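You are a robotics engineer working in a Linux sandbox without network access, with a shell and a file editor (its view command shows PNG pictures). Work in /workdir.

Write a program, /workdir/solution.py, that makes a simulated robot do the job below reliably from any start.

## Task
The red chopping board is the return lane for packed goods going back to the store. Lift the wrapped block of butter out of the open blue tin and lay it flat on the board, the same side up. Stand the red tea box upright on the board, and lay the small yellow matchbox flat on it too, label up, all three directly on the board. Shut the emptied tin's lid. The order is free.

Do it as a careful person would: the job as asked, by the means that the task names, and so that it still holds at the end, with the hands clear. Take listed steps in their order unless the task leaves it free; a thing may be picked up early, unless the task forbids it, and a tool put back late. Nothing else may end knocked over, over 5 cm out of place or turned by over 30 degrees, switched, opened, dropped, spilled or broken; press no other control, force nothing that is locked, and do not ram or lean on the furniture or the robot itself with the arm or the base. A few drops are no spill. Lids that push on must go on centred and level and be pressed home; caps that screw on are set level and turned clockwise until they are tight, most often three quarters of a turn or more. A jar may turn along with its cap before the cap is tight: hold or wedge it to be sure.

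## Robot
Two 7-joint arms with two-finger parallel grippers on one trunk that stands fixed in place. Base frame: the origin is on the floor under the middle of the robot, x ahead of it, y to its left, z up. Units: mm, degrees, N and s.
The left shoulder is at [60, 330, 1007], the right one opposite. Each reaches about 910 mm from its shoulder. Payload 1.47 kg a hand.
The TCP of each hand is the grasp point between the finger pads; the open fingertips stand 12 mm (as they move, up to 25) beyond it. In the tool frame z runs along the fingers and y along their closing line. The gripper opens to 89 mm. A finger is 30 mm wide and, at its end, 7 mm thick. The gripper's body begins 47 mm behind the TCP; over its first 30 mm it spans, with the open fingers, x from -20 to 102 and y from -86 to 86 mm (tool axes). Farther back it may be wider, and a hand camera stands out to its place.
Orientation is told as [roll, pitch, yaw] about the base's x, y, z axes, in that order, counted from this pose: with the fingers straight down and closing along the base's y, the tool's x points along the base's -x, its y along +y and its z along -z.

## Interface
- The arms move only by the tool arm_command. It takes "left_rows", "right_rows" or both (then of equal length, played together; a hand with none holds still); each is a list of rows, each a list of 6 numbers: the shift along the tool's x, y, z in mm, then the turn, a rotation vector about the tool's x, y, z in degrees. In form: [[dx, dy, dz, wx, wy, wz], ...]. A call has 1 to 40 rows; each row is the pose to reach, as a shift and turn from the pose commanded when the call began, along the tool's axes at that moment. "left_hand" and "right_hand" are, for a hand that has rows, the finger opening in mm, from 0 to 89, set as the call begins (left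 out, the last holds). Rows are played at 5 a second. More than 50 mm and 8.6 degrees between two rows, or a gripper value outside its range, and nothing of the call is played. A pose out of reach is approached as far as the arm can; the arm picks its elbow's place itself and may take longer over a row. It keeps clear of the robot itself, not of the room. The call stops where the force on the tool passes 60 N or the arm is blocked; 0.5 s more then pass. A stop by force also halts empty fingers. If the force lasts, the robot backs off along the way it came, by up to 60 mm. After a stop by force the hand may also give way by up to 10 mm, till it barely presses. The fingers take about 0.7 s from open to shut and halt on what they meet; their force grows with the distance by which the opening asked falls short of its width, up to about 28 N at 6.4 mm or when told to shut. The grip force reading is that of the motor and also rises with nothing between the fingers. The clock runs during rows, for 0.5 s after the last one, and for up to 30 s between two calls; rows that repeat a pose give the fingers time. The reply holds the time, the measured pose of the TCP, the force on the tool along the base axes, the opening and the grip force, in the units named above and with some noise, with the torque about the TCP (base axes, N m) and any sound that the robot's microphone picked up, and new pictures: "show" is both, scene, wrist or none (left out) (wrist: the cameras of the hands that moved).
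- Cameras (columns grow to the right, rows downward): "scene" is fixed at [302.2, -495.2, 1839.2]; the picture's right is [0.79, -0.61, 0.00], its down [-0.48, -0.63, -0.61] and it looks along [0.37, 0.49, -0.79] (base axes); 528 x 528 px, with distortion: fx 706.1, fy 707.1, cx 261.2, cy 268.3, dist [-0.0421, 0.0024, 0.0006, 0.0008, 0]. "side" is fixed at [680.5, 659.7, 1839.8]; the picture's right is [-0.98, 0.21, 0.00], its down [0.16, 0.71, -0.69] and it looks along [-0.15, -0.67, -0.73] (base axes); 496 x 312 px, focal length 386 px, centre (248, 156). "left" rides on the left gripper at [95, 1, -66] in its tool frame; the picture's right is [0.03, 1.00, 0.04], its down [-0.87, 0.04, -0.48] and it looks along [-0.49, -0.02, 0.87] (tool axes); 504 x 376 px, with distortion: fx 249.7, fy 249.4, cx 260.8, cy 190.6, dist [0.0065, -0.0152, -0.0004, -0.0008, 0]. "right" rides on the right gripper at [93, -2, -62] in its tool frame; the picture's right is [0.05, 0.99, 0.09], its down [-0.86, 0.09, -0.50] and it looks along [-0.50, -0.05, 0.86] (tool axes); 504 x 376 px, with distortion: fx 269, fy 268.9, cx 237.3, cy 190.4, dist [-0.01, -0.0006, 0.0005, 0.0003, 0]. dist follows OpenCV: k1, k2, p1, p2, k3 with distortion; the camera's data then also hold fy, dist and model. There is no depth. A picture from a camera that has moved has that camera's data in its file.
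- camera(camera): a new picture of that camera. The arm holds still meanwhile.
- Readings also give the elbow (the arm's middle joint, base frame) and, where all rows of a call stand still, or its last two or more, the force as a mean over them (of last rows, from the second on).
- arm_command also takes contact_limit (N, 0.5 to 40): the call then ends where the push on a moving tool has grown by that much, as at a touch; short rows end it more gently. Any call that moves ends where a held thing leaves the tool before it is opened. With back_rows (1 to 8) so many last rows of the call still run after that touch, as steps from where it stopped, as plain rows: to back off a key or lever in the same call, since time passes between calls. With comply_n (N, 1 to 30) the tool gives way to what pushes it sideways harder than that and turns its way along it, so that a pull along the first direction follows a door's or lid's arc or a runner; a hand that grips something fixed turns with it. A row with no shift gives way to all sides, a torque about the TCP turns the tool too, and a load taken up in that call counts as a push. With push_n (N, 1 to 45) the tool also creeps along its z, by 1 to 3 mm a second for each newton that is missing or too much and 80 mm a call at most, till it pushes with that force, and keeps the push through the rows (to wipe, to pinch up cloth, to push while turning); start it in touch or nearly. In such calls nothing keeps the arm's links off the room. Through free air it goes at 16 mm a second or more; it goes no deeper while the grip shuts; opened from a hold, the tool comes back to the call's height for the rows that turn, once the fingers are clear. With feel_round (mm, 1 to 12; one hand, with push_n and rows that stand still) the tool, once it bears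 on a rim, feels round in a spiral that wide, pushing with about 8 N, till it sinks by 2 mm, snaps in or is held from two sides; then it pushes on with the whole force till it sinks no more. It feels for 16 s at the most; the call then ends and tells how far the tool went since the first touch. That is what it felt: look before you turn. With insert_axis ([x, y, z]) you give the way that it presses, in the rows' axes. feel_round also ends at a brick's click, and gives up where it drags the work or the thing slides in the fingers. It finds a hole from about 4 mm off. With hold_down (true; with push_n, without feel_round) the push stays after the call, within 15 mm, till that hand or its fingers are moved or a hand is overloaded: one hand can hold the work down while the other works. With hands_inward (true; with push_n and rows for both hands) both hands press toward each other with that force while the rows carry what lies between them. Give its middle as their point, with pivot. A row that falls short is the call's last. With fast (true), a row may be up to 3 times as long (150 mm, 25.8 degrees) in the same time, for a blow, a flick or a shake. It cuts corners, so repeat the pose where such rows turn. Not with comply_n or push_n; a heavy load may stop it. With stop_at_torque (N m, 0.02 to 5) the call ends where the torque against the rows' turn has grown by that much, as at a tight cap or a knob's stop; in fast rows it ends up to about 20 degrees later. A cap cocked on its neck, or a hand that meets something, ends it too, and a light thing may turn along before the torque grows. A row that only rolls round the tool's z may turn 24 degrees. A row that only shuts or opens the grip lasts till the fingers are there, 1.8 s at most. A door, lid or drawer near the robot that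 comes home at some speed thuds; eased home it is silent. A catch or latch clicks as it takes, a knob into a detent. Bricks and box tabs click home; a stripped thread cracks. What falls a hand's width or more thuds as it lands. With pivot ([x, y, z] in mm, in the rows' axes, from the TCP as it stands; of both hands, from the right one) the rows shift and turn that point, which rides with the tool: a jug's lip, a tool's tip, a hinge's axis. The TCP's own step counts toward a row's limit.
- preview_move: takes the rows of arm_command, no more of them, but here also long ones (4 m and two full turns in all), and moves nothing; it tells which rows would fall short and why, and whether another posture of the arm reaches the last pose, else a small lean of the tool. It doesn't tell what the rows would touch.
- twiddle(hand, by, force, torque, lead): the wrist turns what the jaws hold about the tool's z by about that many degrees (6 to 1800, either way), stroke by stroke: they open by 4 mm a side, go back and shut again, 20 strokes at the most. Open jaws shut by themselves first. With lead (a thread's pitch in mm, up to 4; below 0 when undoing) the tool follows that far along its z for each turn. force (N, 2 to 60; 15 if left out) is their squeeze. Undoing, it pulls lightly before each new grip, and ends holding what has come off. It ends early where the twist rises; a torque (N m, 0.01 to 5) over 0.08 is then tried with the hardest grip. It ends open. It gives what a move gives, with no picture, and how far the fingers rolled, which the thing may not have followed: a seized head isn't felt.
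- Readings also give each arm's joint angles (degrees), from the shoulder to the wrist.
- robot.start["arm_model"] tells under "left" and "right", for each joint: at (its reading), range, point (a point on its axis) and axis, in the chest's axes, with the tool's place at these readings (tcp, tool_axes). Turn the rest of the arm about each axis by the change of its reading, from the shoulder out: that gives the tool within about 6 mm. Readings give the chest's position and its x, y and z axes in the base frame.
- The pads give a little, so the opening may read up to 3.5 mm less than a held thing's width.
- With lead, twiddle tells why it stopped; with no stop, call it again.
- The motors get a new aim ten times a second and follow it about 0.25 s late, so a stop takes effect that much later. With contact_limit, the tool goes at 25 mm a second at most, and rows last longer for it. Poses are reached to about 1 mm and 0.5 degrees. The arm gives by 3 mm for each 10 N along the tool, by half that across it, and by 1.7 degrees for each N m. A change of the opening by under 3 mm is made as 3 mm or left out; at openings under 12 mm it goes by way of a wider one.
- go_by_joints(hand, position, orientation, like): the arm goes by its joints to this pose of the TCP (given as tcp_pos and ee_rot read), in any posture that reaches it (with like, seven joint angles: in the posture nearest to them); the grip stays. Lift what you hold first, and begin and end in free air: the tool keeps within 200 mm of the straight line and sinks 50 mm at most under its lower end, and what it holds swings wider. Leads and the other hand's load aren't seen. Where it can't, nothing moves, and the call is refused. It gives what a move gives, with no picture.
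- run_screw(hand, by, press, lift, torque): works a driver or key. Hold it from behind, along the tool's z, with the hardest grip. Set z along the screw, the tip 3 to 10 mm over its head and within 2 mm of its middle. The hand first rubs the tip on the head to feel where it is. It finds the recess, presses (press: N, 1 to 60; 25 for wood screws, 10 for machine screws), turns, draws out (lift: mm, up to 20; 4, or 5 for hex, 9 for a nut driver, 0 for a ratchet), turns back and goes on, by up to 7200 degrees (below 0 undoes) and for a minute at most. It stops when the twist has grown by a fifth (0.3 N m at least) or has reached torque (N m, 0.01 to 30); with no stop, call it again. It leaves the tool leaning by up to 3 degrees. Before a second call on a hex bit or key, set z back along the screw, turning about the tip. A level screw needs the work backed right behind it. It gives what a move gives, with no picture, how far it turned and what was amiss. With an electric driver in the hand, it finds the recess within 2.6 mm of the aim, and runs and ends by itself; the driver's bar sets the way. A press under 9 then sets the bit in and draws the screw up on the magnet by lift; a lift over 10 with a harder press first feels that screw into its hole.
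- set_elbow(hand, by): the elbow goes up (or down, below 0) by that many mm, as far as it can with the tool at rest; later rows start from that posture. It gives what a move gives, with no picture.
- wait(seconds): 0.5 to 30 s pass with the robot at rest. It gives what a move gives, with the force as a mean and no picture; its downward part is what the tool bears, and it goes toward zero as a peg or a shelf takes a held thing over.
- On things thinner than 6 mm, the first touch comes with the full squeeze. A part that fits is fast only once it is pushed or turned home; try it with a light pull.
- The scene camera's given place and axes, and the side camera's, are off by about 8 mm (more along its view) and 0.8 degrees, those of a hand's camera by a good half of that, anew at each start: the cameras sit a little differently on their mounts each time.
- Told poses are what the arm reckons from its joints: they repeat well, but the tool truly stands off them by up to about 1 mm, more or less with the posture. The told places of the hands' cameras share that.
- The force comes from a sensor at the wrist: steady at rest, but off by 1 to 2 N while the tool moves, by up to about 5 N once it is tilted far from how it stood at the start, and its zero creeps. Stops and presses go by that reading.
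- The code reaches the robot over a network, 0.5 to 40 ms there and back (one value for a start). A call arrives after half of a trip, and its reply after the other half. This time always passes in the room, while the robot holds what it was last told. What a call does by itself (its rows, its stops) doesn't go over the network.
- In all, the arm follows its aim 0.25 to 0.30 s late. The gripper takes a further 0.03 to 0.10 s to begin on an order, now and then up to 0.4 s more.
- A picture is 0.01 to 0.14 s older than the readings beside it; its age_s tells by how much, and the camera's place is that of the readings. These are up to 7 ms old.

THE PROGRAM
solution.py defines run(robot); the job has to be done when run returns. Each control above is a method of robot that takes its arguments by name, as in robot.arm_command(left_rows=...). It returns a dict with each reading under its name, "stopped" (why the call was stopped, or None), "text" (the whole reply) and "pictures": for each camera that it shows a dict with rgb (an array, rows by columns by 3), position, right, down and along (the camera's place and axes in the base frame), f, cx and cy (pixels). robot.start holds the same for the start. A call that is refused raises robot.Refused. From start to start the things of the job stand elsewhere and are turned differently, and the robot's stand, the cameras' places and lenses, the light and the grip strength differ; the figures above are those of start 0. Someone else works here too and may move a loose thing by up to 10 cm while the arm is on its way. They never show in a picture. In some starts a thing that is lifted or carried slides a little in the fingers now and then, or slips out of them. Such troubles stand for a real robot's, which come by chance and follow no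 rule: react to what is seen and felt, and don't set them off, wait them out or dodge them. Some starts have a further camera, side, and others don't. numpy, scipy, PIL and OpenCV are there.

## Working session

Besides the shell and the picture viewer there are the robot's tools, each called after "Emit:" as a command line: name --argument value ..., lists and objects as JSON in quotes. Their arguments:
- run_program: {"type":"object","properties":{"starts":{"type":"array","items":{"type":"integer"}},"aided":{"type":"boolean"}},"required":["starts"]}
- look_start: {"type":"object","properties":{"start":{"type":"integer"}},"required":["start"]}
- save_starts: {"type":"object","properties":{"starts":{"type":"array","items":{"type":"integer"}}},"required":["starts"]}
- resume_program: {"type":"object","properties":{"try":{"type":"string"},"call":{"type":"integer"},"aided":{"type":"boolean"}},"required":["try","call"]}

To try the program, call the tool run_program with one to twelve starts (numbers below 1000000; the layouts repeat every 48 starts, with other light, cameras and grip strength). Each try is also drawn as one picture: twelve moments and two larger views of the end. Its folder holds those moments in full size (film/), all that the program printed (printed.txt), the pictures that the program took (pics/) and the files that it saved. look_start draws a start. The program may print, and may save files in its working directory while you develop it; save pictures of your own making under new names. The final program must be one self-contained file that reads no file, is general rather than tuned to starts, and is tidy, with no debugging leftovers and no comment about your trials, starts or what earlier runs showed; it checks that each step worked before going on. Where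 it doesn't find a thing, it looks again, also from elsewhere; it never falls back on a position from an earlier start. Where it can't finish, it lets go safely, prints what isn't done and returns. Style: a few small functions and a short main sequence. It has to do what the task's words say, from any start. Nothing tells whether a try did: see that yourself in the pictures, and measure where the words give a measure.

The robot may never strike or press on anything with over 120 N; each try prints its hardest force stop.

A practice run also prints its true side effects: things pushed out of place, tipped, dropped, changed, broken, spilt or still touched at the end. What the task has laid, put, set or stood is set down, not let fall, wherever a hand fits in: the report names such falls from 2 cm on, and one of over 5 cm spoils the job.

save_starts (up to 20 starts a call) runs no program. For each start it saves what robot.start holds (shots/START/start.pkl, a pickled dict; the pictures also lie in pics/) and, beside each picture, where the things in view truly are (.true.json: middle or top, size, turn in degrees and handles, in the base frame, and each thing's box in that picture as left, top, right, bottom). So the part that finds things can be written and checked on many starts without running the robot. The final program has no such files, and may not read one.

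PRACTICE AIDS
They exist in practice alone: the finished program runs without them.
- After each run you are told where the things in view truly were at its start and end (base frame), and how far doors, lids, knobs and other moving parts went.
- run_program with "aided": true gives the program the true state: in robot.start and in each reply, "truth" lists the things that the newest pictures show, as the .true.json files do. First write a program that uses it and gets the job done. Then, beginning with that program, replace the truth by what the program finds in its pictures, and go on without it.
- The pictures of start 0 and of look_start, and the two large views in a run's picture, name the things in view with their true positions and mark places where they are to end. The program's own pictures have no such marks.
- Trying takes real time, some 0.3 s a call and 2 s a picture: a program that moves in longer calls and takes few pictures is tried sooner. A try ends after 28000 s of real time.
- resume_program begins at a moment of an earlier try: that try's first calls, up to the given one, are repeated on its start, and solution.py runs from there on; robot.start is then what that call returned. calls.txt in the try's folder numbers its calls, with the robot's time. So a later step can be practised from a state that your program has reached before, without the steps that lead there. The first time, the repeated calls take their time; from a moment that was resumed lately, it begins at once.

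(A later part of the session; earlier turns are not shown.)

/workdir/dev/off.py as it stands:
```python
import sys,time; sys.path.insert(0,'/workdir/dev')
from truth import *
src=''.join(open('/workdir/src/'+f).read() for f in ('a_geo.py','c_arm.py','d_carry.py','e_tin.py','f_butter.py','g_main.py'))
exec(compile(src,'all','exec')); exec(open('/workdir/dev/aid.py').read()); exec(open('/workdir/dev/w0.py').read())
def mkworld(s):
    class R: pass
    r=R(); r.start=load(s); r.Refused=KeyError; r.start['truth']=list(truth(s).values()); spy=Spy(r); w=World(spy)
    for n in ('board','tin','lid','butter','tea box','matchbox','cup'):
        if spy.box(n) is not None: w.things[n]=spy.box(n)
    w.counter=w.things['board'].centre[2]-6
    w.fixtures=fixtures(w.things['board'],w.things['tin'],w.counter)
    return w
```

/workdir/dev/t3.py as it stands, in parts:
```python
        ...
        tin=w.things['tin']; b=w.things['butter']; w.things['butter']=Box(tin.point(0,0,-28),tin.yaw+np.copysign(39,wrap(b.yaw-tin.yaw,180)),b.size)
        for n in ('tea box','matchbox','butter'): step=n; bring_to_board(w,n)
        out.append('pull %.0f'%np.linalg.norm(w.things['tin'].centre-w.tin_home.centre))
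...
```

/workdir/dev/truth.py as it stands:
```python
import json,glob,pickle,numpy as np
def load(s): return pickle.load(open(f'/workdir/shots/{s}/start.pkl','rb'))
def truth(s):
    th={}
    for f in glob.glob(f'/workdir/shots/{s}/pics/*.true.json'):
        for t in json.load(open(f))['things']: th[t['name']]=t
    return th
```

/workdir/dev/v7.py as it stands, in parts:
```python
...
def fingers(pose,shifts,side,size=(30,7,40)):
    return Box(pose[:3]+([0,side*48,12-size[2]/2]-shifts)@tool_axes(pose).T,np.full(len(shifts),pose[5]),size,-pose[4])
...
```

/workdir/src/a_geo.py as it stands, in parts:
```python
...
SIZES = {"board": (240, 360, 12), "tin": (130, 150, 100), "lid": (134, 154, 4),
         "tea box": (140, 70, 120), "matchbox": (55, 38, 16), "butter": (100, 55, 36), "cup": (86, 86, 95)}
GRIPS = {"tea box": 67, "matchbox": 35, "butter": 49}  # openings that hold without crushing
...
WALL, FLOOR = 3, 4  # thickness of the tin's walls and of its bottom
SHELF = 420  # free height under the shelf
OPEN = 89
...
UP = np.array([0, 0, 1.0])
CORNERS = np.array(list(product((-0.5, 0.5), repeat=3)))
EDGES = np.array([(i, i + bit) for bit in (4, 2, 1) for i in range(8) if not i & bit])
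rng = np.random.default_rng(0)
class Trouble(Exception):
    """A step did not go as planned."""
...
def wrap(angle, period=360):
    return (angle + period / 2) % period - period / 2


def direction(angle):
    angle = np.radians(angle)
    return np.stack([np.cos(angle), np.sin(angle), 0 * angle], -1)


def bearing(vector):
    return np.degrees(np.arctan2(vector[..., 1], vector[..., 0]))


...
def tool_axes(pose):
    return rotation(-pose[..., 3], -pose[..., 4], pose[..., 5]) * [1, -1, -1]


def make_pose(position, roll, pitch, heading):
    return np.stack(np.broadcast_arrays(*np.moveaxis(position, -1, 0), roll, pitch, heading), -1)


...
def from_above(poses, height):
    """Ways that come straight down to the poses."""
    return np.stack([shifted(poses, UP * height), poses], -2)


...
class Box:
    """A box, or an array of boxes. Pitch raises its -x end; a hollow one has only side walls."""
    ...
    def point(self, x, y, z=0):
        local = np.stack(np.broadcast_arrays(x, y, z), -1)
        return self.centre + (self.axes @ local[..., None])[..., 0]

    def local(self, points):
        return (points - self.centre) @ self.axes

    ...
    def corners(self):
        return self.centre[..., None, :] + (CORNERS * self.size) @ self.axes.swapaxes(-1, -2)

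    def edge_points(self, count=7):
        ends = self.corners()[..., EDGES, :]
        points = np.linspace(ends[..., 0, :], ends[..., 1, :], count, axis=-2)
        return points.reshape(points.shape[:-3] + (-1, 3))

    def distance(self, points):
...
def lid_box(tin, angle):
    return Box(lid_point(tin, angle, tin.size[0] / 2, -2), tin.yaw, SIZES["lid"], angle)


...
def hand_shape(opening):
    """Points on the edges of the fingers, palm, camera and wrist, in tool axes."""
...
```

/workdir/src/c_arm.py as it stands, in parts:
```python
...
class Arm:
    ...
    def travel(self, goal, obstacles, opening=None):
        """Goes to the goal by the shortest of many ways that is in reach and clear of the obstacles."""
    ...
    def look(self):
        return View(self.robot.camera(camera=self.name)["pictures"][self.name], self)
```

View /workdir/dev/m0.png

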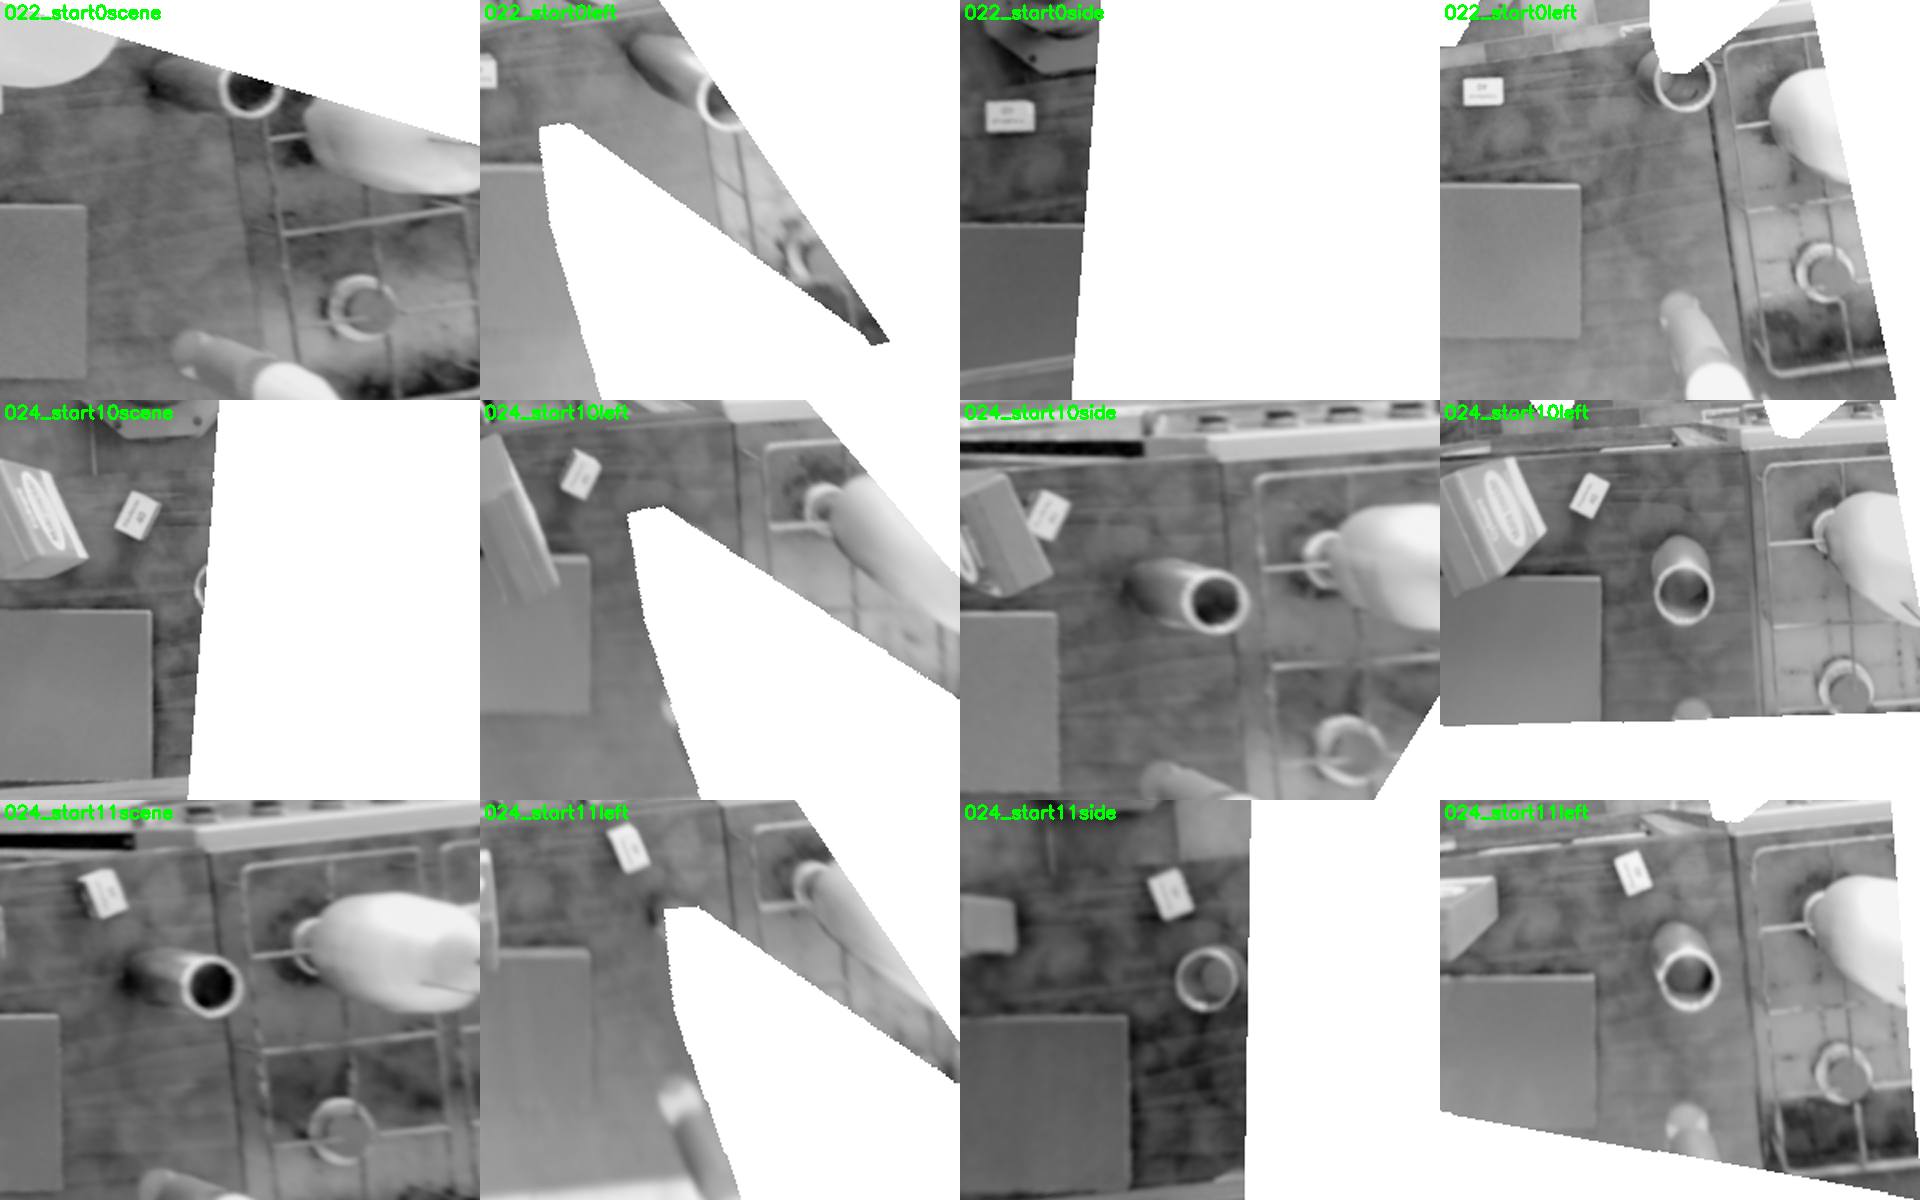

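```bash
cd /workdir && cat > src/b_see.py <<'E'


# ---------------------------------------------------------------- seeing
# A colour is (lightness, red against green, green against blue), all three as logarithms.

COLOURS = {"board": ((3.9, 0.45, -0.3), (6, 1.3, 0.3)), "tea box": ((4.3, 0.45, -0.25), (6, 1.4, 0.6)),
           "tin": ((0, -0.8, -0.6), (6, -0.05, -0.05)), "matchbox": ((4.1, -0.15, 0.45), (6, 0.4, 1.6)),
           "butter": ((4.1, -0.2, 0.12), (6, 0.5, 0.65)), "finger": ((0, -0.2, -0.15), (4.9, 0.2, 0.2))}
OUTLINES = {"tea box": (132, 65, 120), "butter": (98, 54, 36), "matchbox": (55, 38, 1)}  # what shows of them
SURE = {"board": 0.45, "tin": 0.5, "tea box": 0.55, "matchbox": 0.75, "butter": 0.65}  # least scores
BLURS = (10, 5, 2.5, 1)


class View:
    """A picture without its distortion. Given the arm, it corrects the camera's place and hides the fingers."""

    def __init__(self, picture, arm=None):
        self.focus, self.position, self.exact = picture["f"], np.array(picture["position"], float), bool(arm)
        lens = np.array([[self.focus, 0, picture["cx"]], [0, picture.get("fy", self.focus), picture["cy"]], UP])
        self.matrix = lens @ [picture["right"], picture["down"], picture["along"]]
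        rgb = cv2.undistort(np.float32(picture["rgb"]) + 8, lens, np.array(picture.get("dist", [0.0] * 5)))
        hidden = np.uint8(rgb.min(-1) < 7)
        if arm:
            pose, shape = arm.pose, hand_shape(arm.opening)
            self.position += tool_axes(pose) @ arm.camera_shift
            for side in (1, -1):
                finger = shape[(side * shape[:, 1] > 0) & (shape[:, 2] > -70) & (abs(shape[:, 0]) < 16)]
                pixels = self.project(pose[:3] + finger @ tool_axes(pose).T)
                cv2.fillConvexPoly(hidden, cv2.convexHull(np.int32(np.c_[pixels.real, pixels.imag])), 1)
        self.layers = {}
        for blur in BLURS:
            red, green, blue = cv2.split(np.log(cv2.GaussianBlur(rgb, (0, 0), blur).clip(8)))
            self.layers[blur] = cv2.merge([np.maximum(red, blue), red - green, green - blue])
            self.layers[blur][cv2.dilate(hidden, np.ones((7, 7))) > 0] = np.nan

    def project(self, points):
        """Pixels as complex numbers."""
        u, v, depth = np.moveaxis((points - self.position) @ self.matrix.T, -1, 0)
        return (u + 1j * v) / np.maximum(depth, 1)

    def colour(self, pixels, blur):
        pixels = pixels.astype(np.complex64)
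        return cv2.remap(self.layers[blur], pixels.real, pixels.imag, cv2.INTER_LINEAR, borderValue=[np.nan] * 3)

    def spots(self, name, height):
        """The points at that height that show the thing's colour."""
        v, u = np.nonzero(likeness(self.layers[2.5], name) > 0.7)
        rays = np.c_[u, v, np.ones(len(u))] @ np.linalg.inv(self.matrix).T
        return self.position + rays * (height - self.position[2]) / np.minimum(rays[:, 2:], -1e-6)

    def support(self, boxes, name, blur, edges=True, unseen=0.7):
        """From 0 to 1, how well the outlines of the boxes follow borders with the thing's colour inside."""
        eye = ((self.position - boxes.centre)[:, None] @ boxes.axes) * CORNERS[EDGES].sum(1)
        outline = edges & ((eye > np.divide(boxes.size, 2)).sum(-1) == 1)
        pixels = self.project(boxes.edge_points(5 + int(14 / blur))).reshape(*outline.shape, -1)[outline]
        owner, pieces = np.nonzero(outline)[0], np.diff(pixels) + 1e-6
        middles, normals = pixels[:, 1:] - pieces / 2, 1j * pieces / abs(pieces)
        normals *= (blur + 1) * np.sign(((middles - self.project(boxes.centre)[owner, None]) / normals).real)
        inside = self.colour(middles - normals, blur)
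        change = (inside - self.colour(middles + normals, blur)) / [0.3, 0.2, 0.2]
        if name not in ("tin", "finger"):
            change[..., 0] = change[..., 0].clip(0)  # the other things are lighter than what they lie on
        contrast = (change ** 2).sum(-1)
        weight = np.minimum(abs(pieces), 30) * np.where(np.isnan(contrast), unseen, 1)
        total, border, colour = (np.bincount(owner, np.nansum(weight * value, 1), len(eye)) for value in
                                 (1, contrast / (contrast + 1), np.nan_to_num(likeness(inside, name) / 0.75, nan=1)))
        return border / (total + 1e-6) * np.minimum(colour / (total + 1e-6), 1) ** 2


def likeness(colours, name):
    low, high = np.float32(COLOURS[name])
    light, red, green = np.moveaxis(np.maximum(low - colours, colours - high), -1, 0)
    return np.clip(1 - np.maximum(light / 0.5, np.maximum(red, green) / 0.2), 0, 1)


def climb(score, seeds, step, blurs):
    """Improves the seeds by ever smaller random steps in ever sharper pictures. Returns the best and its score."""
    for blur in blurs:
        for shrink in (1, 0.7, 0.5, 0.3):
            noise = rng.normal(size=(len(seeds), 500 // len(seeds), len(step)))
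            noise[:, 0] = 0
            trials = seeds[:, None] + noise * step * blur * shrink
            scores = score(trials.reshape(-1, len(step)), blur).reshape(len(seeds), -1)
            seeds = trials[np.arange(len(seeds)), scores.argmax(1)]
        seeds = seeds[np.argsort(-scores.max(1))[:int(2 * blur)]]
    return seeds[0], scores.max()


def camera_shift(shots):
    """How far a hand camera sits from its told place, from views of the open fingers and the hand's poses."""
    def score(shifts, blur):
        return sum(view.support(Box(pose[:3] + ([0, y, -8] - shifts) @ tool_axes(pose).T, pose[5], (30, 7, 40), -pose[4]),
                                "finger", blur) for view, pose in shots for y in (-48, 48))

    return climb(score, rng.normal(0, 4, (30, 3)), np.full(3, 0.5), BLURS[1:])[0]


def resting(world, name, places):
    """Boxes at the places (x, y, yaw), on the counter or on what lies there."""
    centre = np.insert(places[..., :2], 2, world.counter + SIZES[name][2] / 2, -1)
    if name in GRIPS:
        for under, height in ((world.things["board"], SIZES["board"][2]), (world.things["tin"], FLOOR)):
            centre[..., 2] += height * (2 * abs(under.local(centre)) < under.size)[..., :2].all(-1)
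    return Box(centre, places[..., 2], SIZES[name], hollow=name == "tin")


def match(world, view, name, places, blur):
    """Scores for places (x, y, yaw, angle of the lid) of a thing, a little higher where it was seen last."""
    boxes = resting(world, name, places)
    if name == "tin":
        angle = places[:, 3].clip(0, 105)
        lid = view.support(lid_box(boxes, angle), name, blur, CORNERS[EDGES[:, 0], 0] < 0, 0.01)
        boxes.centre[angle < 5, 2] += 5
        score = 0.6 * view.support(boxes, name, blur) + np.where(angle < 45, 0.25, 0.4) * lid
    else:
        size = OUTLINES.get(name, boxes.size)
        score = view.support(Box(boxes.point(0, 0, (boxes.size[2] - size[2]) / 2), boxes.yaw, size), name, blur)
    if name in world.things:
        known = world.things[name]
        change = np.c_[(boxes.centre - known.centre)[:, :2], wrap(boxes.yaw - known.yaw, 180)] / [25, 25, 15]
        score += 0.3 / (1 + (change ** 2).sum(1))
    return score


def likely_spots(world, view, name):
    """Points with the thing's colour that lie in the work area and do not belong to the tin or the tea box."""
    spots = view.spots(name, world.counter + SIZES[name][2])
    spots = spots[(spots[:, 0] > 0) & (np.hypot(spots[:, 0], abs(spots[:, 1]) - 330) < 950)]
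    if "board" in world.things:
        spots = spots[(abs(world.things["board"].local(spots) + [130, 0, 0]) < [300, 550, 200]).all(1)]
    if name in ("matchbox", "butter"):
        for other in ("tin", "tea box"):
            spots = spots[world.things[other].distance(np.linspace(spots, view.position, 50)[:20]).min(0) > 5]
    return spots


def fit(world, view, name):
    """The place where the thing fits best into a view, and its score."""
    spots, size, score = likely_spots(world, view, name), SIZES[name], partial(match, world, view, name)
    if len(spots) == 0:
        return np.zeros(4), 0
    pixel = np.median(np.linalg.norm(spots - view.position, axis=1)) / view.focus
    blurs = [blur for blur in BLURS if blur <= max(size[1] / pixel / 10, 2.5)]
    seeds = np.c_[rng.choice(spots, 5000)[:, :2], rng.uniform((-90, -30), (90, 105), (5000, 2))]
    seeds[:, 2] += bearing(seeds)
    if name in world.things:
        seeds[:300, :3] = rng.normal([*world.things[name].centre[:2], world.things[name].yaw], [6, 6, 3], (300, 3))
    seeds = seeds[np.argsort(-score(seeds, blurs[0]))[:800]]
    distinct = np.unique(np.round(seeds / [size[1] / 3, size[1] / 3, 30, 90]), axis=0, return_index=True)[1]
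    return climb(score, seeds[np.sort(distinct)[:30]], pixel * np.array([0.8, 0.8, 100 / max(size), 1.5]), blurs)


def consensus(world, views, name):
    """The place on which the views agree most, taken from an exact view if there is one, and its score."""
    places, scores = map(np.array, zip(*(fit(world, view, name) for view in views)))
    votes = (scores - 0.3).clip(0) * [1 if view.exact else 0.4 for view in views]
    best = np.argmax(votes + (np.linalg.norm(places[:, None, :2] - places[:, :2], axis=2) < 55) @ votes)
    return places[best], scores[best]


def find_cup(world, views):
    """The cup that stands among the things, found by its bright rim, or None."""
    points = world.things["board"].point(*np.mgrid[-400:100:2, -550:550:2], SIZES["cup"][2] - 6)
    ring, votes = cv2.circle(np.zeros((41, 41), np.float32), (20, 20), 17, 1), 0
    for view in views:
        colour = view.colour(view.project(points), 1)
        pale = np.nan_to_num(colour[..., 0] - abs(colour[..., 1:]).sum(-1), nan=6)
        ridges = cv2.morphologyEx(pale, cv2.MORPH_TOPHAT, np.ones((9, 9))).clip(0, 0.8)
        rings = (cv2.filter2D(ridges, -1, ring / ring.sum()) - cv2.blur(ridges, (17, 17)) - 0.2).clip(0)
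        votes += rings if view.exact else 0.5 * cv2.dilate(rings, np.ones((25, 25)))
    rim = points.reshape(-1, 3)[votes.argmax()]
    world.cupvotes=votes.max()
    return resting(world, "cup", np.r_[rim[:2], 0]) if votes.max() > 0.15 else None
E
cat > src/b_world.py <<'E'


# ---------------------------------------------------------------- what is known of the room

class World:
    def __init__(self, robot):
        self.robot, self.readings = robot, robot.start
        self.arms = [Arm(self, "left"), Arm(self, "right")]
        self.counter = 900  # the usual height of a kitchen counter, until it has been touched
        self.things = {"counter": Box((self.counter - 500) * UP, 0, (4000, 4000, 1000))}
        self.tin_home = None  # where the tin stood before it was drawn forward
        self.views = []

    def obstacles(self, *without):
        return [box for name, box in self.things.items() if name not in without]

    def picture(self, camera):
        return self.robot.camera(camera=camera)["pictures"][camera]

    def locate(self, name, views):
        """Finds a thing in the views. Returns how far it is from where it was expected."""
        place, score = consensus(self, views, name)
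        if score < SURE[name]:
            raise Trouble(f"the {name} is not to be seen")
        box = resting(self, name, place)
        expected = self.things.get(name, box)
        self.things[name] = replace(box, yaw=expected.yaw + wrap(box.yaw - expected.yaw, 180))
        if name == "tin":
            self.things["lid"] = lid_box(box, place[3].clip(0, 105))
        return np.linalg.norm(self.things[name].corners() - expected.corners(), axis=1).max()

    def look_over(self, name):
        """A view of a thing and its surroundings, from a little elsewhere each time."""
        place, _ = consensus(self, self.views, name)
        back, aside, turn = rng.uniform((100, 40, -30), (380, 160, 30), (60, 3)).T
        position = resting(self, "board", place).point(0, aside, 365) - back[:, None] * direction(place[2] + turn)
        poses = make_pose(position, 0, 15 + back / 10, place[2] + turn)
        arm, way = best_arm(self, from_above(poses, 1), self.obstacles(), 40, abs(back - 330) / 5 + abs(turn) / 3)
        arm.travel(way[0], self.obstacles(), OPEN)
        return arm.look()

    def survey(self):
        self.views = [View(self.picture(camera)) for camera in self.robot.start["pictures"]]
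        for name in ("tin", "board"):
            self.views.append(self.look_over(name))
        self.locate_all()

    def locate_all(self):
        for name in ("tin", "board", "tea box", "matchbox"):
            self.locate(name, self.views)
        tin, board = self.things["tin"], self.things["board"]
        try:
            self.locate("butter", self.views)
        except Trouble:  # the walls of the tin may hide it; it is looked for there before it is taken
            if self.things["lid"].pitch < 45:
                raise
            self.things["butter"] = resting(self, "butter", np.r_[tin.centre[:2], tin.yaw])
        if cup := find_cup(self, self.views):
            self.things["cup"] = cup
        foot = np.r_[(self.tin_home or tin).centre[:2], self.counter]  # the shelf begins about over the tin
        yaw = board.yaw + np.clip(wrap(bearing(board.point(-50, 0) - foot) - 90 - board.yaw, 180), -12, 12)
        self.things.setdefault("shelf", Box(foot + 300 * direction(yaw) + (SHELF + 300) * UP, yaw, (600, 2000, 600)))
        self.things["counter"].centre[2] = self.counter - 500
E
cat dev/t3.py; cat runs/024_start19/printed.txt | tail -60 | cut -c1-160; ls runs/024_start19
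```

```text
# kinematic dry run of the plans on the saved layouts
exec(open('/workdir/dev/off.py').read())
exec(compile(src,'all','exec'))
class FArm(Arm):
    pose=None
    def command(s,poses,**o):
        s.pose=poses[-1].copy(); s.world.rows+=len(poses)
    def feel(s,goal,limit=3):
        d=20 if s.load is not None else 0
        s.pose=shifted(goal,UP*d); return d
    def read(s,k): return {'grip_width':s.opening+2,'gripper_force':10}[k]
for st in map(int,sys.argv[1:]) if sys.argv[1:] else [s for s in range(36) if s!=7]:
    w=mkworld(st); w.rows=0; w.arms=[FArm(w,'left'),FArm(w,'right')]; t0=time.time(); out=[]
    for a in w.arms: a.pose=np.array([430.,350*a.side,1215,0,45,-15*a.side])
    w.update=lambda n,a:0
    _pd=globals().get('_pd',put_down)
    def put_down(world,arm,name,hold,h):
        _pd(world,arm,name,hold,h); out.append('%s:%s%.0f%s'%(name[0],arm.name[0].upper(),hold[4],np.round(world.things['board'].local(world.things[name].centre)[:2]).astype(int)))
    try:
        tin=w.things['tin']; b=w.things['butter']; w.things['butter']=Box(tin.point(0,0,-28),tin.yaw+np.copysign(39,wrap(b.yaw-tin.yaw,180)),b.size)
        for n in ('tea box','matchbox','butter'): step=n; bring_to_board(w,n)
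        out.append('pull %.0f'%np.linalg.norm(w.things['tin'].centre-w.tin_home.centre))
        step='lid'; shut_lid(w); step='back'; push_tin_back(w); step='park'
        for a in w.arms: a.park()
    except Trouble as e: out.append('TROUBLE %s %s'%(step,e))
    print(st,*out,'rows',w.rows,'%.0fs'%(time.time()-t0),flush=True)
touch error 0.0
pick_up tea box t=41 call 22
put_down right tea box t=53 call 30
pick_up matchbox t=67 call 38
put_down right matchbox t=80 call 47
   butter [11.6 16.9] 80 tin [ 477.6 -560.3] -38 lid 104
pull_tin right t=98 call 58
   butter [12.4 18.5] 79 tin [ 418.9 -514.9] -38 lid 104
push_butter right t=118 call 67
  tin moved 10
   butter [11.6 17.6] 79 tin [ 423.6 -523.4] -33 lid 105
push_butter right t=145 call 78
   butter [18.4 15.9] 75 tin [ 423.8 -523.1] -34 lid 105
push_butter right t=173 call 89
   butter [28.7 13.1] 84 tin [ 423.8 -523.1] -34 lid 105
push_butter right t=198 call 99
   butter [32.3 13.1] 87 tin [ 423.8 -524.1] -34 lid 105
bring_to_board: no finger gets down beside the butter
   butter [32.3 13.1] 87 tin [ 423.8 -524.1] -34 lid 105
bring_to_board: no finger gets down beside the butter
   butter [32.3 13.1] 87 tin [ 423.8 -524.1] -34 lid 105
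bring_to_board: no finger gets down beside the butter
   butter [32.3 13.1] 87 tin [ 423.8 -524.1] -34 lid 105
bring_to_board: no finger gets down beside the butter
   butter [32.3 13.1] 87 tin [ 423.8 -524.1] -34 lid 105
   butter [31.  12.9] 88 tin [ 477.6 -560.3] -38 lid 105
push_tin_back t=254 call 142
   butter [31.  12.9] 88 tin [ 477.6 -560.3] -38 lid 105
pull_tin right t=276 call 158
   butter [31.7 13.3] 87 tin [ 417.9 -513.9] -38 lid 105
push_butter right t=305 call 172
   butter [31.7 13.3] 87 tin [ 417.9 -513.9] -38 lid 105
push_butter right t=340 call 187
   butter [31.7 13.3] 87 tin [ 417.9 -513.9] -38 lid 105
push_butter right t=377 call 202
   butter [31.7 13.3] 87 tin [ 417.9 -513.9] -38 lid 105
push_butter right t=412 call 216
   butter [31.7 13.3] 87 tin [ 417.9 -513.9] -38 lid 105
push_butter right t=451 call 231
   butter [31.8 13.5] 87 tin [ 417.6 -514.3] -38 lid 105
push_butter right t=483 call 243
   butter [32.5 20.3] 87 tin [ 419.9 -510.9] -38 lid 105
bring_to_board: no finger gets down beside the butter
   butter [32.5 20.3] 87 tin [ 419.9 -510.9] -38 lid 105
bring_to_board: no finger gets down beside the butter
   butter [32.5 20.3] 87 tin [ 419.9 -510.9] -38 lid 105
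bring_to_board: no finger gets down beside the butter
   butter [32.5 20.3] 87 tin [ 419.9 -510.9] -38 lid 105
bring_to_board: no finger gets down beside the butter
   butter [32.5 20.3] 87 tin [ 419.9 -510.9] -38 lid 105
   butter [31.3 20.7] 87 tin [ 477.6 -559.3] -38 lid 105
push_tin_back t=544 call 287
Not done: the butter is not on the board; the lid is not shut
calls.txt
film
film.png
log.pkl
pics
printed.txt
solution.py
```

```bash
cd /workdir && for i in 4 5 6 7 8; do echo "== e$i"; head -c 1500 dev/e$i.py; echo; done; cd dev; python - <<'E'
from data import *
out=[]
for s in range(36):
    B=boxes(truth(s))
    if 'butter' in B: out.append('%d:(%.0f,%.0f,%.0f)'%(s,*B['tin'].local(B['butter'].centre)[:2],wrap(B['butter'].yaw-B['tin'].yaw,180)))
print(*out)
E
```

```text
== e4
def rel(h):
    c,n,a,yaw=tin(h); b=h.T('butter'); d=np.array(b['centre'])-c
    print('      butter in tin %.0f %.0f z %.0f yaw %.0f tilt %s'%(d@n,d@a,b['centre'][2],(b['yaw']-yaw+90)%180-90,b['tilt']),'tin',c,'%.1f'%yaw,'lid',h.T('pantry tin lid')['now'], len(h.r['truth']))
def run(robot):
    h=H(robot,'right'); c,n,a,yaw=tin(h)
    like=[10,20,0,80,0,120,0]
    h.go(c-n*150+Z*150,frame(yaw,30),like=like); h.st(); print(h.r['right_joint angles'])
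    h.move(c-n*65+Z*65,frame(yaw,30)); h.st(); h.pic('look'); rel(h); h.pic('s','side')
    c,n,a,yaw=tin(h); b=h.T('butter'); d=np.array(b['centre'])-c
    # front-wall straddle, push the left end
    R=frame(yaw,0,90); h.move(c-n*60+Z*45,R,w=44,turn=8)
    p=c+n*(-62+3-22)+a*(d@a+40)
    h.move(p+Z*35,R); h.move(p+Z*(-60-7+23.5),R,step=5,contact_limit=2); h.st('down')
    if h.r['stopped']: return
    h.move(h.p-Z*8,R,step=1,contact_limit=1.5); h.st('bottom'); print(h.p[2]-c[2]); h.move(p+Z*(-60-7+23.5),R,step=3)
    for k in range(4):
        h.move(h.p+n*9,R,step=3,hold=1); h.st('push'); rel(h)
    h.move(h.p-n*10); h.move(h.p+Z*80)
    h.move(c-n*65+Z*65,frame(yaw,30)); h.st(); h.pic('look'); h.pic('s','side'); rel(h)
    # back push, right end
    c,n,a,yaw=tin(h); b=h.T('butter'); d=np.array(b['centre'])-c
    R=frame(yaw,25,90); h.move(c-n*40+Z*50,R,w=0,turn=8)
    tip=c+n*44+a*(d@a-38)-Z*64; p=tip-25*R[:,2]
    h.move(p-R[:,2]*80,R); h.move(p,R,step=5,contact_limit=2); h.st('down')
    if h.r['stopped']: return
    for k 
== e5
def run(robot):
    h=H(robot,'right'); c,n,a,yaw=tin(h)
    like=[10,20,0,80,0,120,0]
    b=h.T('butter'); bp=np.array(b['centre']); by=(b['yaw']-yaw+90)%180-90+yaw
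    h.go(c-n*150+Z*150,frame(yaw,30),like=like)
    h.move(c-n*65+Z*65,frame(yaw,30)); h.pic('look')
    h.move(c-n*40+Z*45,frame(yaw,0,90 if by>yaw else -90),w=66); R=frame(by,0,180)
    h.move(bp*[1,1,0]+Z*(c[2]+35),R); h.wait(); h.st(); print(h.r['right_joint angles']); h.pic('s','side')
    h.move(bp+Z*(18-14+20.5),R,step=5,contact_limit=2); h.st('down'); h.pic('in')
    for w in (58,55,52,49): h.grip(w); h.st('grip %d'%w)
    h.move(h.p+Z*30,R,step=6,hold=3); h.st('lift'); h.pic('s','side');h.tr('butter')
    h.move(h.p+Z*80,Rot.from_rotvec(-15*a,degrees=True).as_matrix()@R,step=10,hold=3); h.st('lift'); h.tr('butter')
    h.move(h.p-n*150,R,step=15,hold=3); h.st('out');  h.move(h.p-Z*85,R,step=15,hold=3); h.st()
    h.move(h.p-Z*40,R,step=3,contact_limit=1.5); h.st('set'); h.wait(); h.st(); h.grip(70); h.move(h.p+Z*120)
    h.pic('s','side'); h.tr('butter','pantry tin')
    h.move(h.p,frame(by,0,90 if by>yaw else -90),w=0); R=frame(yaw,50);h.move(h.p+Z*110,R); tip=lambda q:q-25*R[:,2]
    h.move(tip(lidpt(h,105,138,0)+Z*25),R); h.st(); h.pic('s','side')
    q=lidpt(h,105,135,0)+Z*14; h.move(tip(q+R[:,2]*26),R,step=4,contact_limit=2); h.st('hook'); h.pic('s','side')
    for an in (95,85,75,65,55,45,35,25,15):
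        q=lidpt(h,an,132,0); h.move(tip(q+R[:,2]*20+R[:,0]*17),R,step=5,hold=2); h.st('lid %d'%an); 
== e6
def run(robot):
    h=H(robot,'right'); c,n,a,yaw=tin(h)
    like=[10,20,0,80,0,120,0]
    b=h.T('butter'); bp=np.array(b['centre']); by=(b['yaw']-yaw+90)%180-90+yaw
    h.go(c-n*150+Z*150,frame(yaw,30),like=like)
    h.move(c-n*65+Z*65,frame(yaw,30)); h.pic('look')
    h.move(c-n*40+Z*45,frame(yaw,0,90 if by>yaw else -90),w=66); R=frame(by,0,180)
    h.move(bp*[1,1,0]+Z*(c[2]+35),R); h.wait(); h.st(); print(h.r['right_joint angles']); h.pic('s','side')
    h.move(bp+Z*(18-14+20.5),R,step=5,contact_limit=2); h.st('down'); h.pic('in')
    for w in (56,52,48.5,45,40,0): h.grip(w); h.st('grip %d'%w)
    h.move(h.p+Z*30,R,step=6,hold=3); h.st('lift'); h.pic('s','side');h.tr('butter')
    h.move(h.p+Z*80,Rot.from_rotvec(-15*a,degrees=True).as_matrix()@R,step=10,hold=3); h.st('lift'); h.tr('butter')
    h.move(h.p-n*150,R,step=15,hold=3); h.st('out');  h.move(h.p-Z*85,R,step=15,hold=3); h.st()
    h.move(h.p-Z*40,R,step=3,contact_limit=1.5); h.st('set'); h.wait(); h.st(); h.grip(70); h.move(h.p+Z*120)
    h.pic('s','side'); h.tr('butter','pantry tin')
    h.move(h.p,frame(by,0,90 if by>yaw else -90),w=0); R=frame(yaw,50);h.move(h.p+Z*110,R); tip=lambda q:q-25*R[:,2]
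    corner=lambda q:q-25*R[:,2]+15*R[:,0]
    h.pic('s','scene')
    q=lidpt(h,105,135,0)+R[:,2]*25
    h.move(corner(q+Z*45),R); h.move(corner(q+Z*5),R,step=4,contact_limit=2); h.st('hook'); h.pic('s','side')
    for an in (95,85,75,65,55,45,35,25,15):
        q=lidpt(h,an,132,0); h.move(corner(q+R[:,2]*(25 if an>50 el
== e7
def run(robot):
    t=next(t for t in robot.start['truth'] if t['name']=='tea box'); hand='left' if t['centre'][1]>0 else 'right'
    g=H(robot,hand); p=np.array(t['centre']); y=(t['yaw']+90)%180-90; dz=60-35+18
    g.go(p*[1,1,0]+Z*1200-[100,0,0],frame(0,30),like=[10,20,0,80,0,120,0])
    g.move(p+Z*(dz+70),frame(y,20)); g.pic('a','scene');g.pic('a'); t=g.T('tea box'); p=np.array(t['centre'])+Z*dz; R=frame((t['yaw']+90)%180-90,20); g.move(p+Z*70,R)
    g.move(p,R,step=5,contact_limit=3); g.wait(); f0=g.r[hand+'_mean force'][2]
    for w in np.arange(69,62,-0.5):
        g.grip(76,2); g.grip(float(w),5); r=g.r; o=[w,r[hand+'_grip_width'],r[hand+'_gripper_force'],r.get('heard')]
        if w in (68,67): g.move(p+Z*6,R,step=3,hold=3); o+=['lift %.1f'%(g.r[hand+'_mean force'][2]-f0),g.r[hand+'_gripper_force']]; g.move(p,R,step=2)
        print(*o,end=' | ')
        if r.get('heard'): break
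    g.grip(89); g.move(p+Z*70)

== e8
class View:
    def __init__(s,*a): pass
class World:
    def __init__(s,robot):
        s.robot=robot; s.readings=robot.start; s.things={n:robot.box(n) for n in ('board','tin','lid','butter','tea box','matchbox')}; s.counter=s.things['board'].centre[2]-6
    def update(s,name,views):
        if name=='tin':
            for n in ('tin','lid','butter'): s.things[n]=s.robot.box(n)
        else: s.things[name]=s.robot.box(name)
    def obstacles(s,*without):
        b=s.things['board']
        all_=dict(s.things,counter=Box(UP*(s.counter-500),0,(4000,4000,1000)),shelf=Box(b.point(260,0,SHELF+294),b.yaw,(600,1400,600)))
        return [v for k,v in all_.items() if k not in without]

def drag(w,arm,N,share,twist,wig,W=40):
    tin,b=w.things['tin'],w.things['butter']; psi=wrap(b.yaw-tin.yaw,180); turn=(np.copysign(40,psi)-psi)*twist
    if twist==.5: turn=np.copysign(20,turn)
    h,al=grid(range(0,360,10),(0,))
    goal=b.centre+(tin.centre-b.centre)*share
    if share==.5: goal=b.centre+(tin.centre-b.centre)/np.hypot(*(tin.centre-b.centre)[:2]+.01)*10
    a=tips_at(b.point(al,0,18),0,0,h,W); e=tips_at(np.r_[goal[:2],b.top]+0*a[:,:3],0,0,h+turn,W)
    ways=np.stack([shifted(a,UP*85),a,e,shifted(e,UP*85)],1)
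    way=approach(arm,ways,W,w.obstacles('butter'),2.5,abs(np.sin(np.radians(h-b.yaw)))*-5)
    arm.travel(way[0],w.obstacles()); arm.grip(W)
    left=arm.feel(shifted(way[1],-UP*6),limit=2.5)
    arm.command(np.array([arm.pose]*4),push_n=N)
    n=36 if wig else 12
    P=np.lins
0:(-0,-10,62) 1:(-3,-16,1) 2:(-13,1,89) 3:(-6,-5,56) 4:(5,-7,43) 5:(5,-13,-7) 6:(-16,2,-72) 8:(-8,-5,-3) 9:(-5,-4,-18) 10:(-1,14,-7) 11:(-16,-7,82) 12:(2,17,-5) 13:(-5,-16,-36) 14:(7,14,-65) 15:(6,-22,-2) 16:(-5,-14,-28) 17:(-3,16,34) 18:(-0,11,-76) 19:(12,17,80) 20:(-8,7,-50) 21:(1,-12,-29) 22:(-2,12,-53) 23:(-8,-13,61) 24:(-4,17,21) 25:(0,-1,-43) 26:(1,-1,1) 27:(0,-0,25) 28:(8,-15,-78) 29:(-3,15,-58) 30:(1,10,11) 31:(-19,5,89) 32:(-1,-16,-52) 33:(-4,14,-10) 34:(3,-20,4) 35:(-16,7,71)
```

```bash
cd /workdir && tail -c 1300 dev/e8.py; for d in runs/016_start{11,14,19,20,27,3} runs/017*; do echo $d; head -c 900 $d/printed.txt; done
```

```text
r']
    al,ac,t,fl=grid((-8,-4,0,4,8),(-3,0,3),(-12,-6,0,6,12),(0,180))
    P=tips_at(b.point(al,ac,18-14),0,0,b.yaw+fl+t,70)
    way=approach(arm,with_hover(P,85),70,w.obstacles(),2.5,abs(al)+abs(ac)+abs(t)/3)
    arm.travel(way[0],w.obstacles()); arm.grip(70); left=arm.feel(way[1]); print('left %.1f'%left,arm.grip(49),arm.read('gripper_force'))
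    arm.rise(125); p=arm.pose; p[:2]+=(direction(tin.yaw+90)*200-direction(tin.yaw)*60)[:2]
    if w.things['tea box'].distance(p[:3]-UP*100)<110: p=arm.pose; p[:2]+=(direction(tin.yaw-90)*180-direction(tin.yaw)*40)[:2]
    arm.move(p,speed=20); arm.feel(shifted(p,-UP*140)); arm.grip(70); arm.rise(100)
def run(robot):
    robot=Spy(robot); w=World(robot); arms=w.arms=[Arm(w,'left'),Arm(w,'right')]
    for a in arms: a.park()
    arm=min(arms,key=lambda a:np.linalg.norm(w.things['tin'].centre-a.shoulder))
    tea=w.things['tea box']
    try:
        if tea.distance(w.things['tin'].point(-160,np.array([-60,0,60]))).min()>25: pull_tin(w,arm)
        robot.fresh(); w.update('tin',0); robot.rel('pulled')
        if w.things['lid'].pitch<96: open_lid(w,arm); robot.fresh(); w.update('tin',0)
        drag(w,arm,7,.5,0,0); drag(w,arm,10,0,.5,0); drag(w,arm,7,1,1,4); robot.rel('end')
        lift(w,arm)
    except Trouble as e: print('trouble',e)
runs/016_start11
pulled butter [-17.3  -7.4] 82 tin [ 664.4 -220.4] -12 lid 87
stale
asked 10mm -0deg: rel 0mm 0deg tin 7mm 0deg F 1.8/7.5 T -0.02 
asked 0mm -20deg: rel 1mm -0deg tin 3mm -2deg F 1.2/10.5 T 0.15 
asked 18mm -42deg: rel 1mm -0deg tin 20mm -12deg F 1.3/8.1 T 0.11 
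end butter [-17.9  -7.5] 82 tin [ 688.4 -224. ] -26 lid 101
trouble the right hand has no room or reach
runs/016_start14
pulled butter [ 5.5 14.5] -65 tin [ 420.1 -498. ] -43 lid 93
stale
trouble the right hand has no room or reach
runs/016_start19
pulled butter [12.3 17.5] 79 tin [ 421.6 -516.3] -38 lid 104
asked 10mm -0deg: rel 1mm -0deg tin 0mm 0deg F 3.3/6.6 T -0.03 
trouble the right hand has no room or reach
runs/016_start20
pulled butter [-8.7  6.9] -51 tin [ 580.2 -243.2] 5 lid 98
asked 10mm 0deg: rel 9mm 0deg tin 0mm 0deg F 2.4/5.9 T 0.02 
asked 0mm 20deg: rel 1mm 5deg tin 0mm 0deg F 0.6/10.6 T -0.18 
asked 2mm 6deg: rel 3mm 5deg tin 0mm 0deg F 2.1/7.3 T 0.03 
end butter [ 0.7 -0.9] -41 tin [ 580.2 -243.2] 5 lid 98
left 0.4 51.7 9.5
trouble stopped in row 8 (right hand): the held thing left the tool; the commanded pose is now the measured one
runs/016_start27
pulled butter [-0.5  1.1] 25 tin [ 623.8 -138. ] 13 lid 103
asked 10mm 0deg: rel 8mm 1deg tin 0mm 0deg F 3.8/7.0 T -0.04 
asked 0mm 20deg: rel 1mm 0deg tin 0mm 0deg F 3.6/10.3 T -0.15 
asked 7mm 14deg: rel 5mm 6deg tin 0mm 0deg F 1.4/6.7 T -0.09 
end butter [ 0.8 -2.2] 32 tin [ 623.8 -138. ] 13 lid 103
left 0.9 52.0 8.4
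trouble stopped in row 8 (right hand): the held thing left the tool; the commanded pose is now the measured one
runs/016_start3
pulled butter [-8.  -4.2] 56 tin [ 618.5 -319.8] 7 lid 80
asked 10mm -0deg: rel 6mm 0deg tin 0mm 0deg F 2.1/7.0 T -0.02 
asked 0mm -20deg: rel 2mm -1deg tin 0mm 0deg F 2.6/9.8 T 0.16 
asked 3mm -15deg: rel 4mm -8deg tin 1mm 0deg F 1.8/6.0 T 0.06 
end butter [0.7 1.7] 47 tin [ 618.5 -320.8] 7 lid 102
left 1.2 52.8 15.1
runs/017_start27
0 z 963.1 rel 0.4 0 51.5 7.5 [-1.  -0.4 -6.2] None
1 z 973.6 rel -0.1 0 51.5 7.3 [-0.9 -0.  -6.3] None
2 z 983.9 rel 0.2 0 51.5 7.5 [-0.8 -0.1 -6.4] None
3 z 993.7 rel 0.0 0 51.5 7.4 [-0.9 -0.2 -6.6] None
4 z 1003.8 rel 0.1 0 51.5 7.6 [-1.  -0.2 -6.3] None
5 z 1013.6 rel -0.1 0 51.5 7.8 [-1.  -0.3 -6.4] None
6 z 1023.9 rel 69.2 0 48.8 0.0 [-0.8 -0.2 -2.8] stopped in row 3 (right hand): the held thing left the tool; the commanded pose is now the measured one
```

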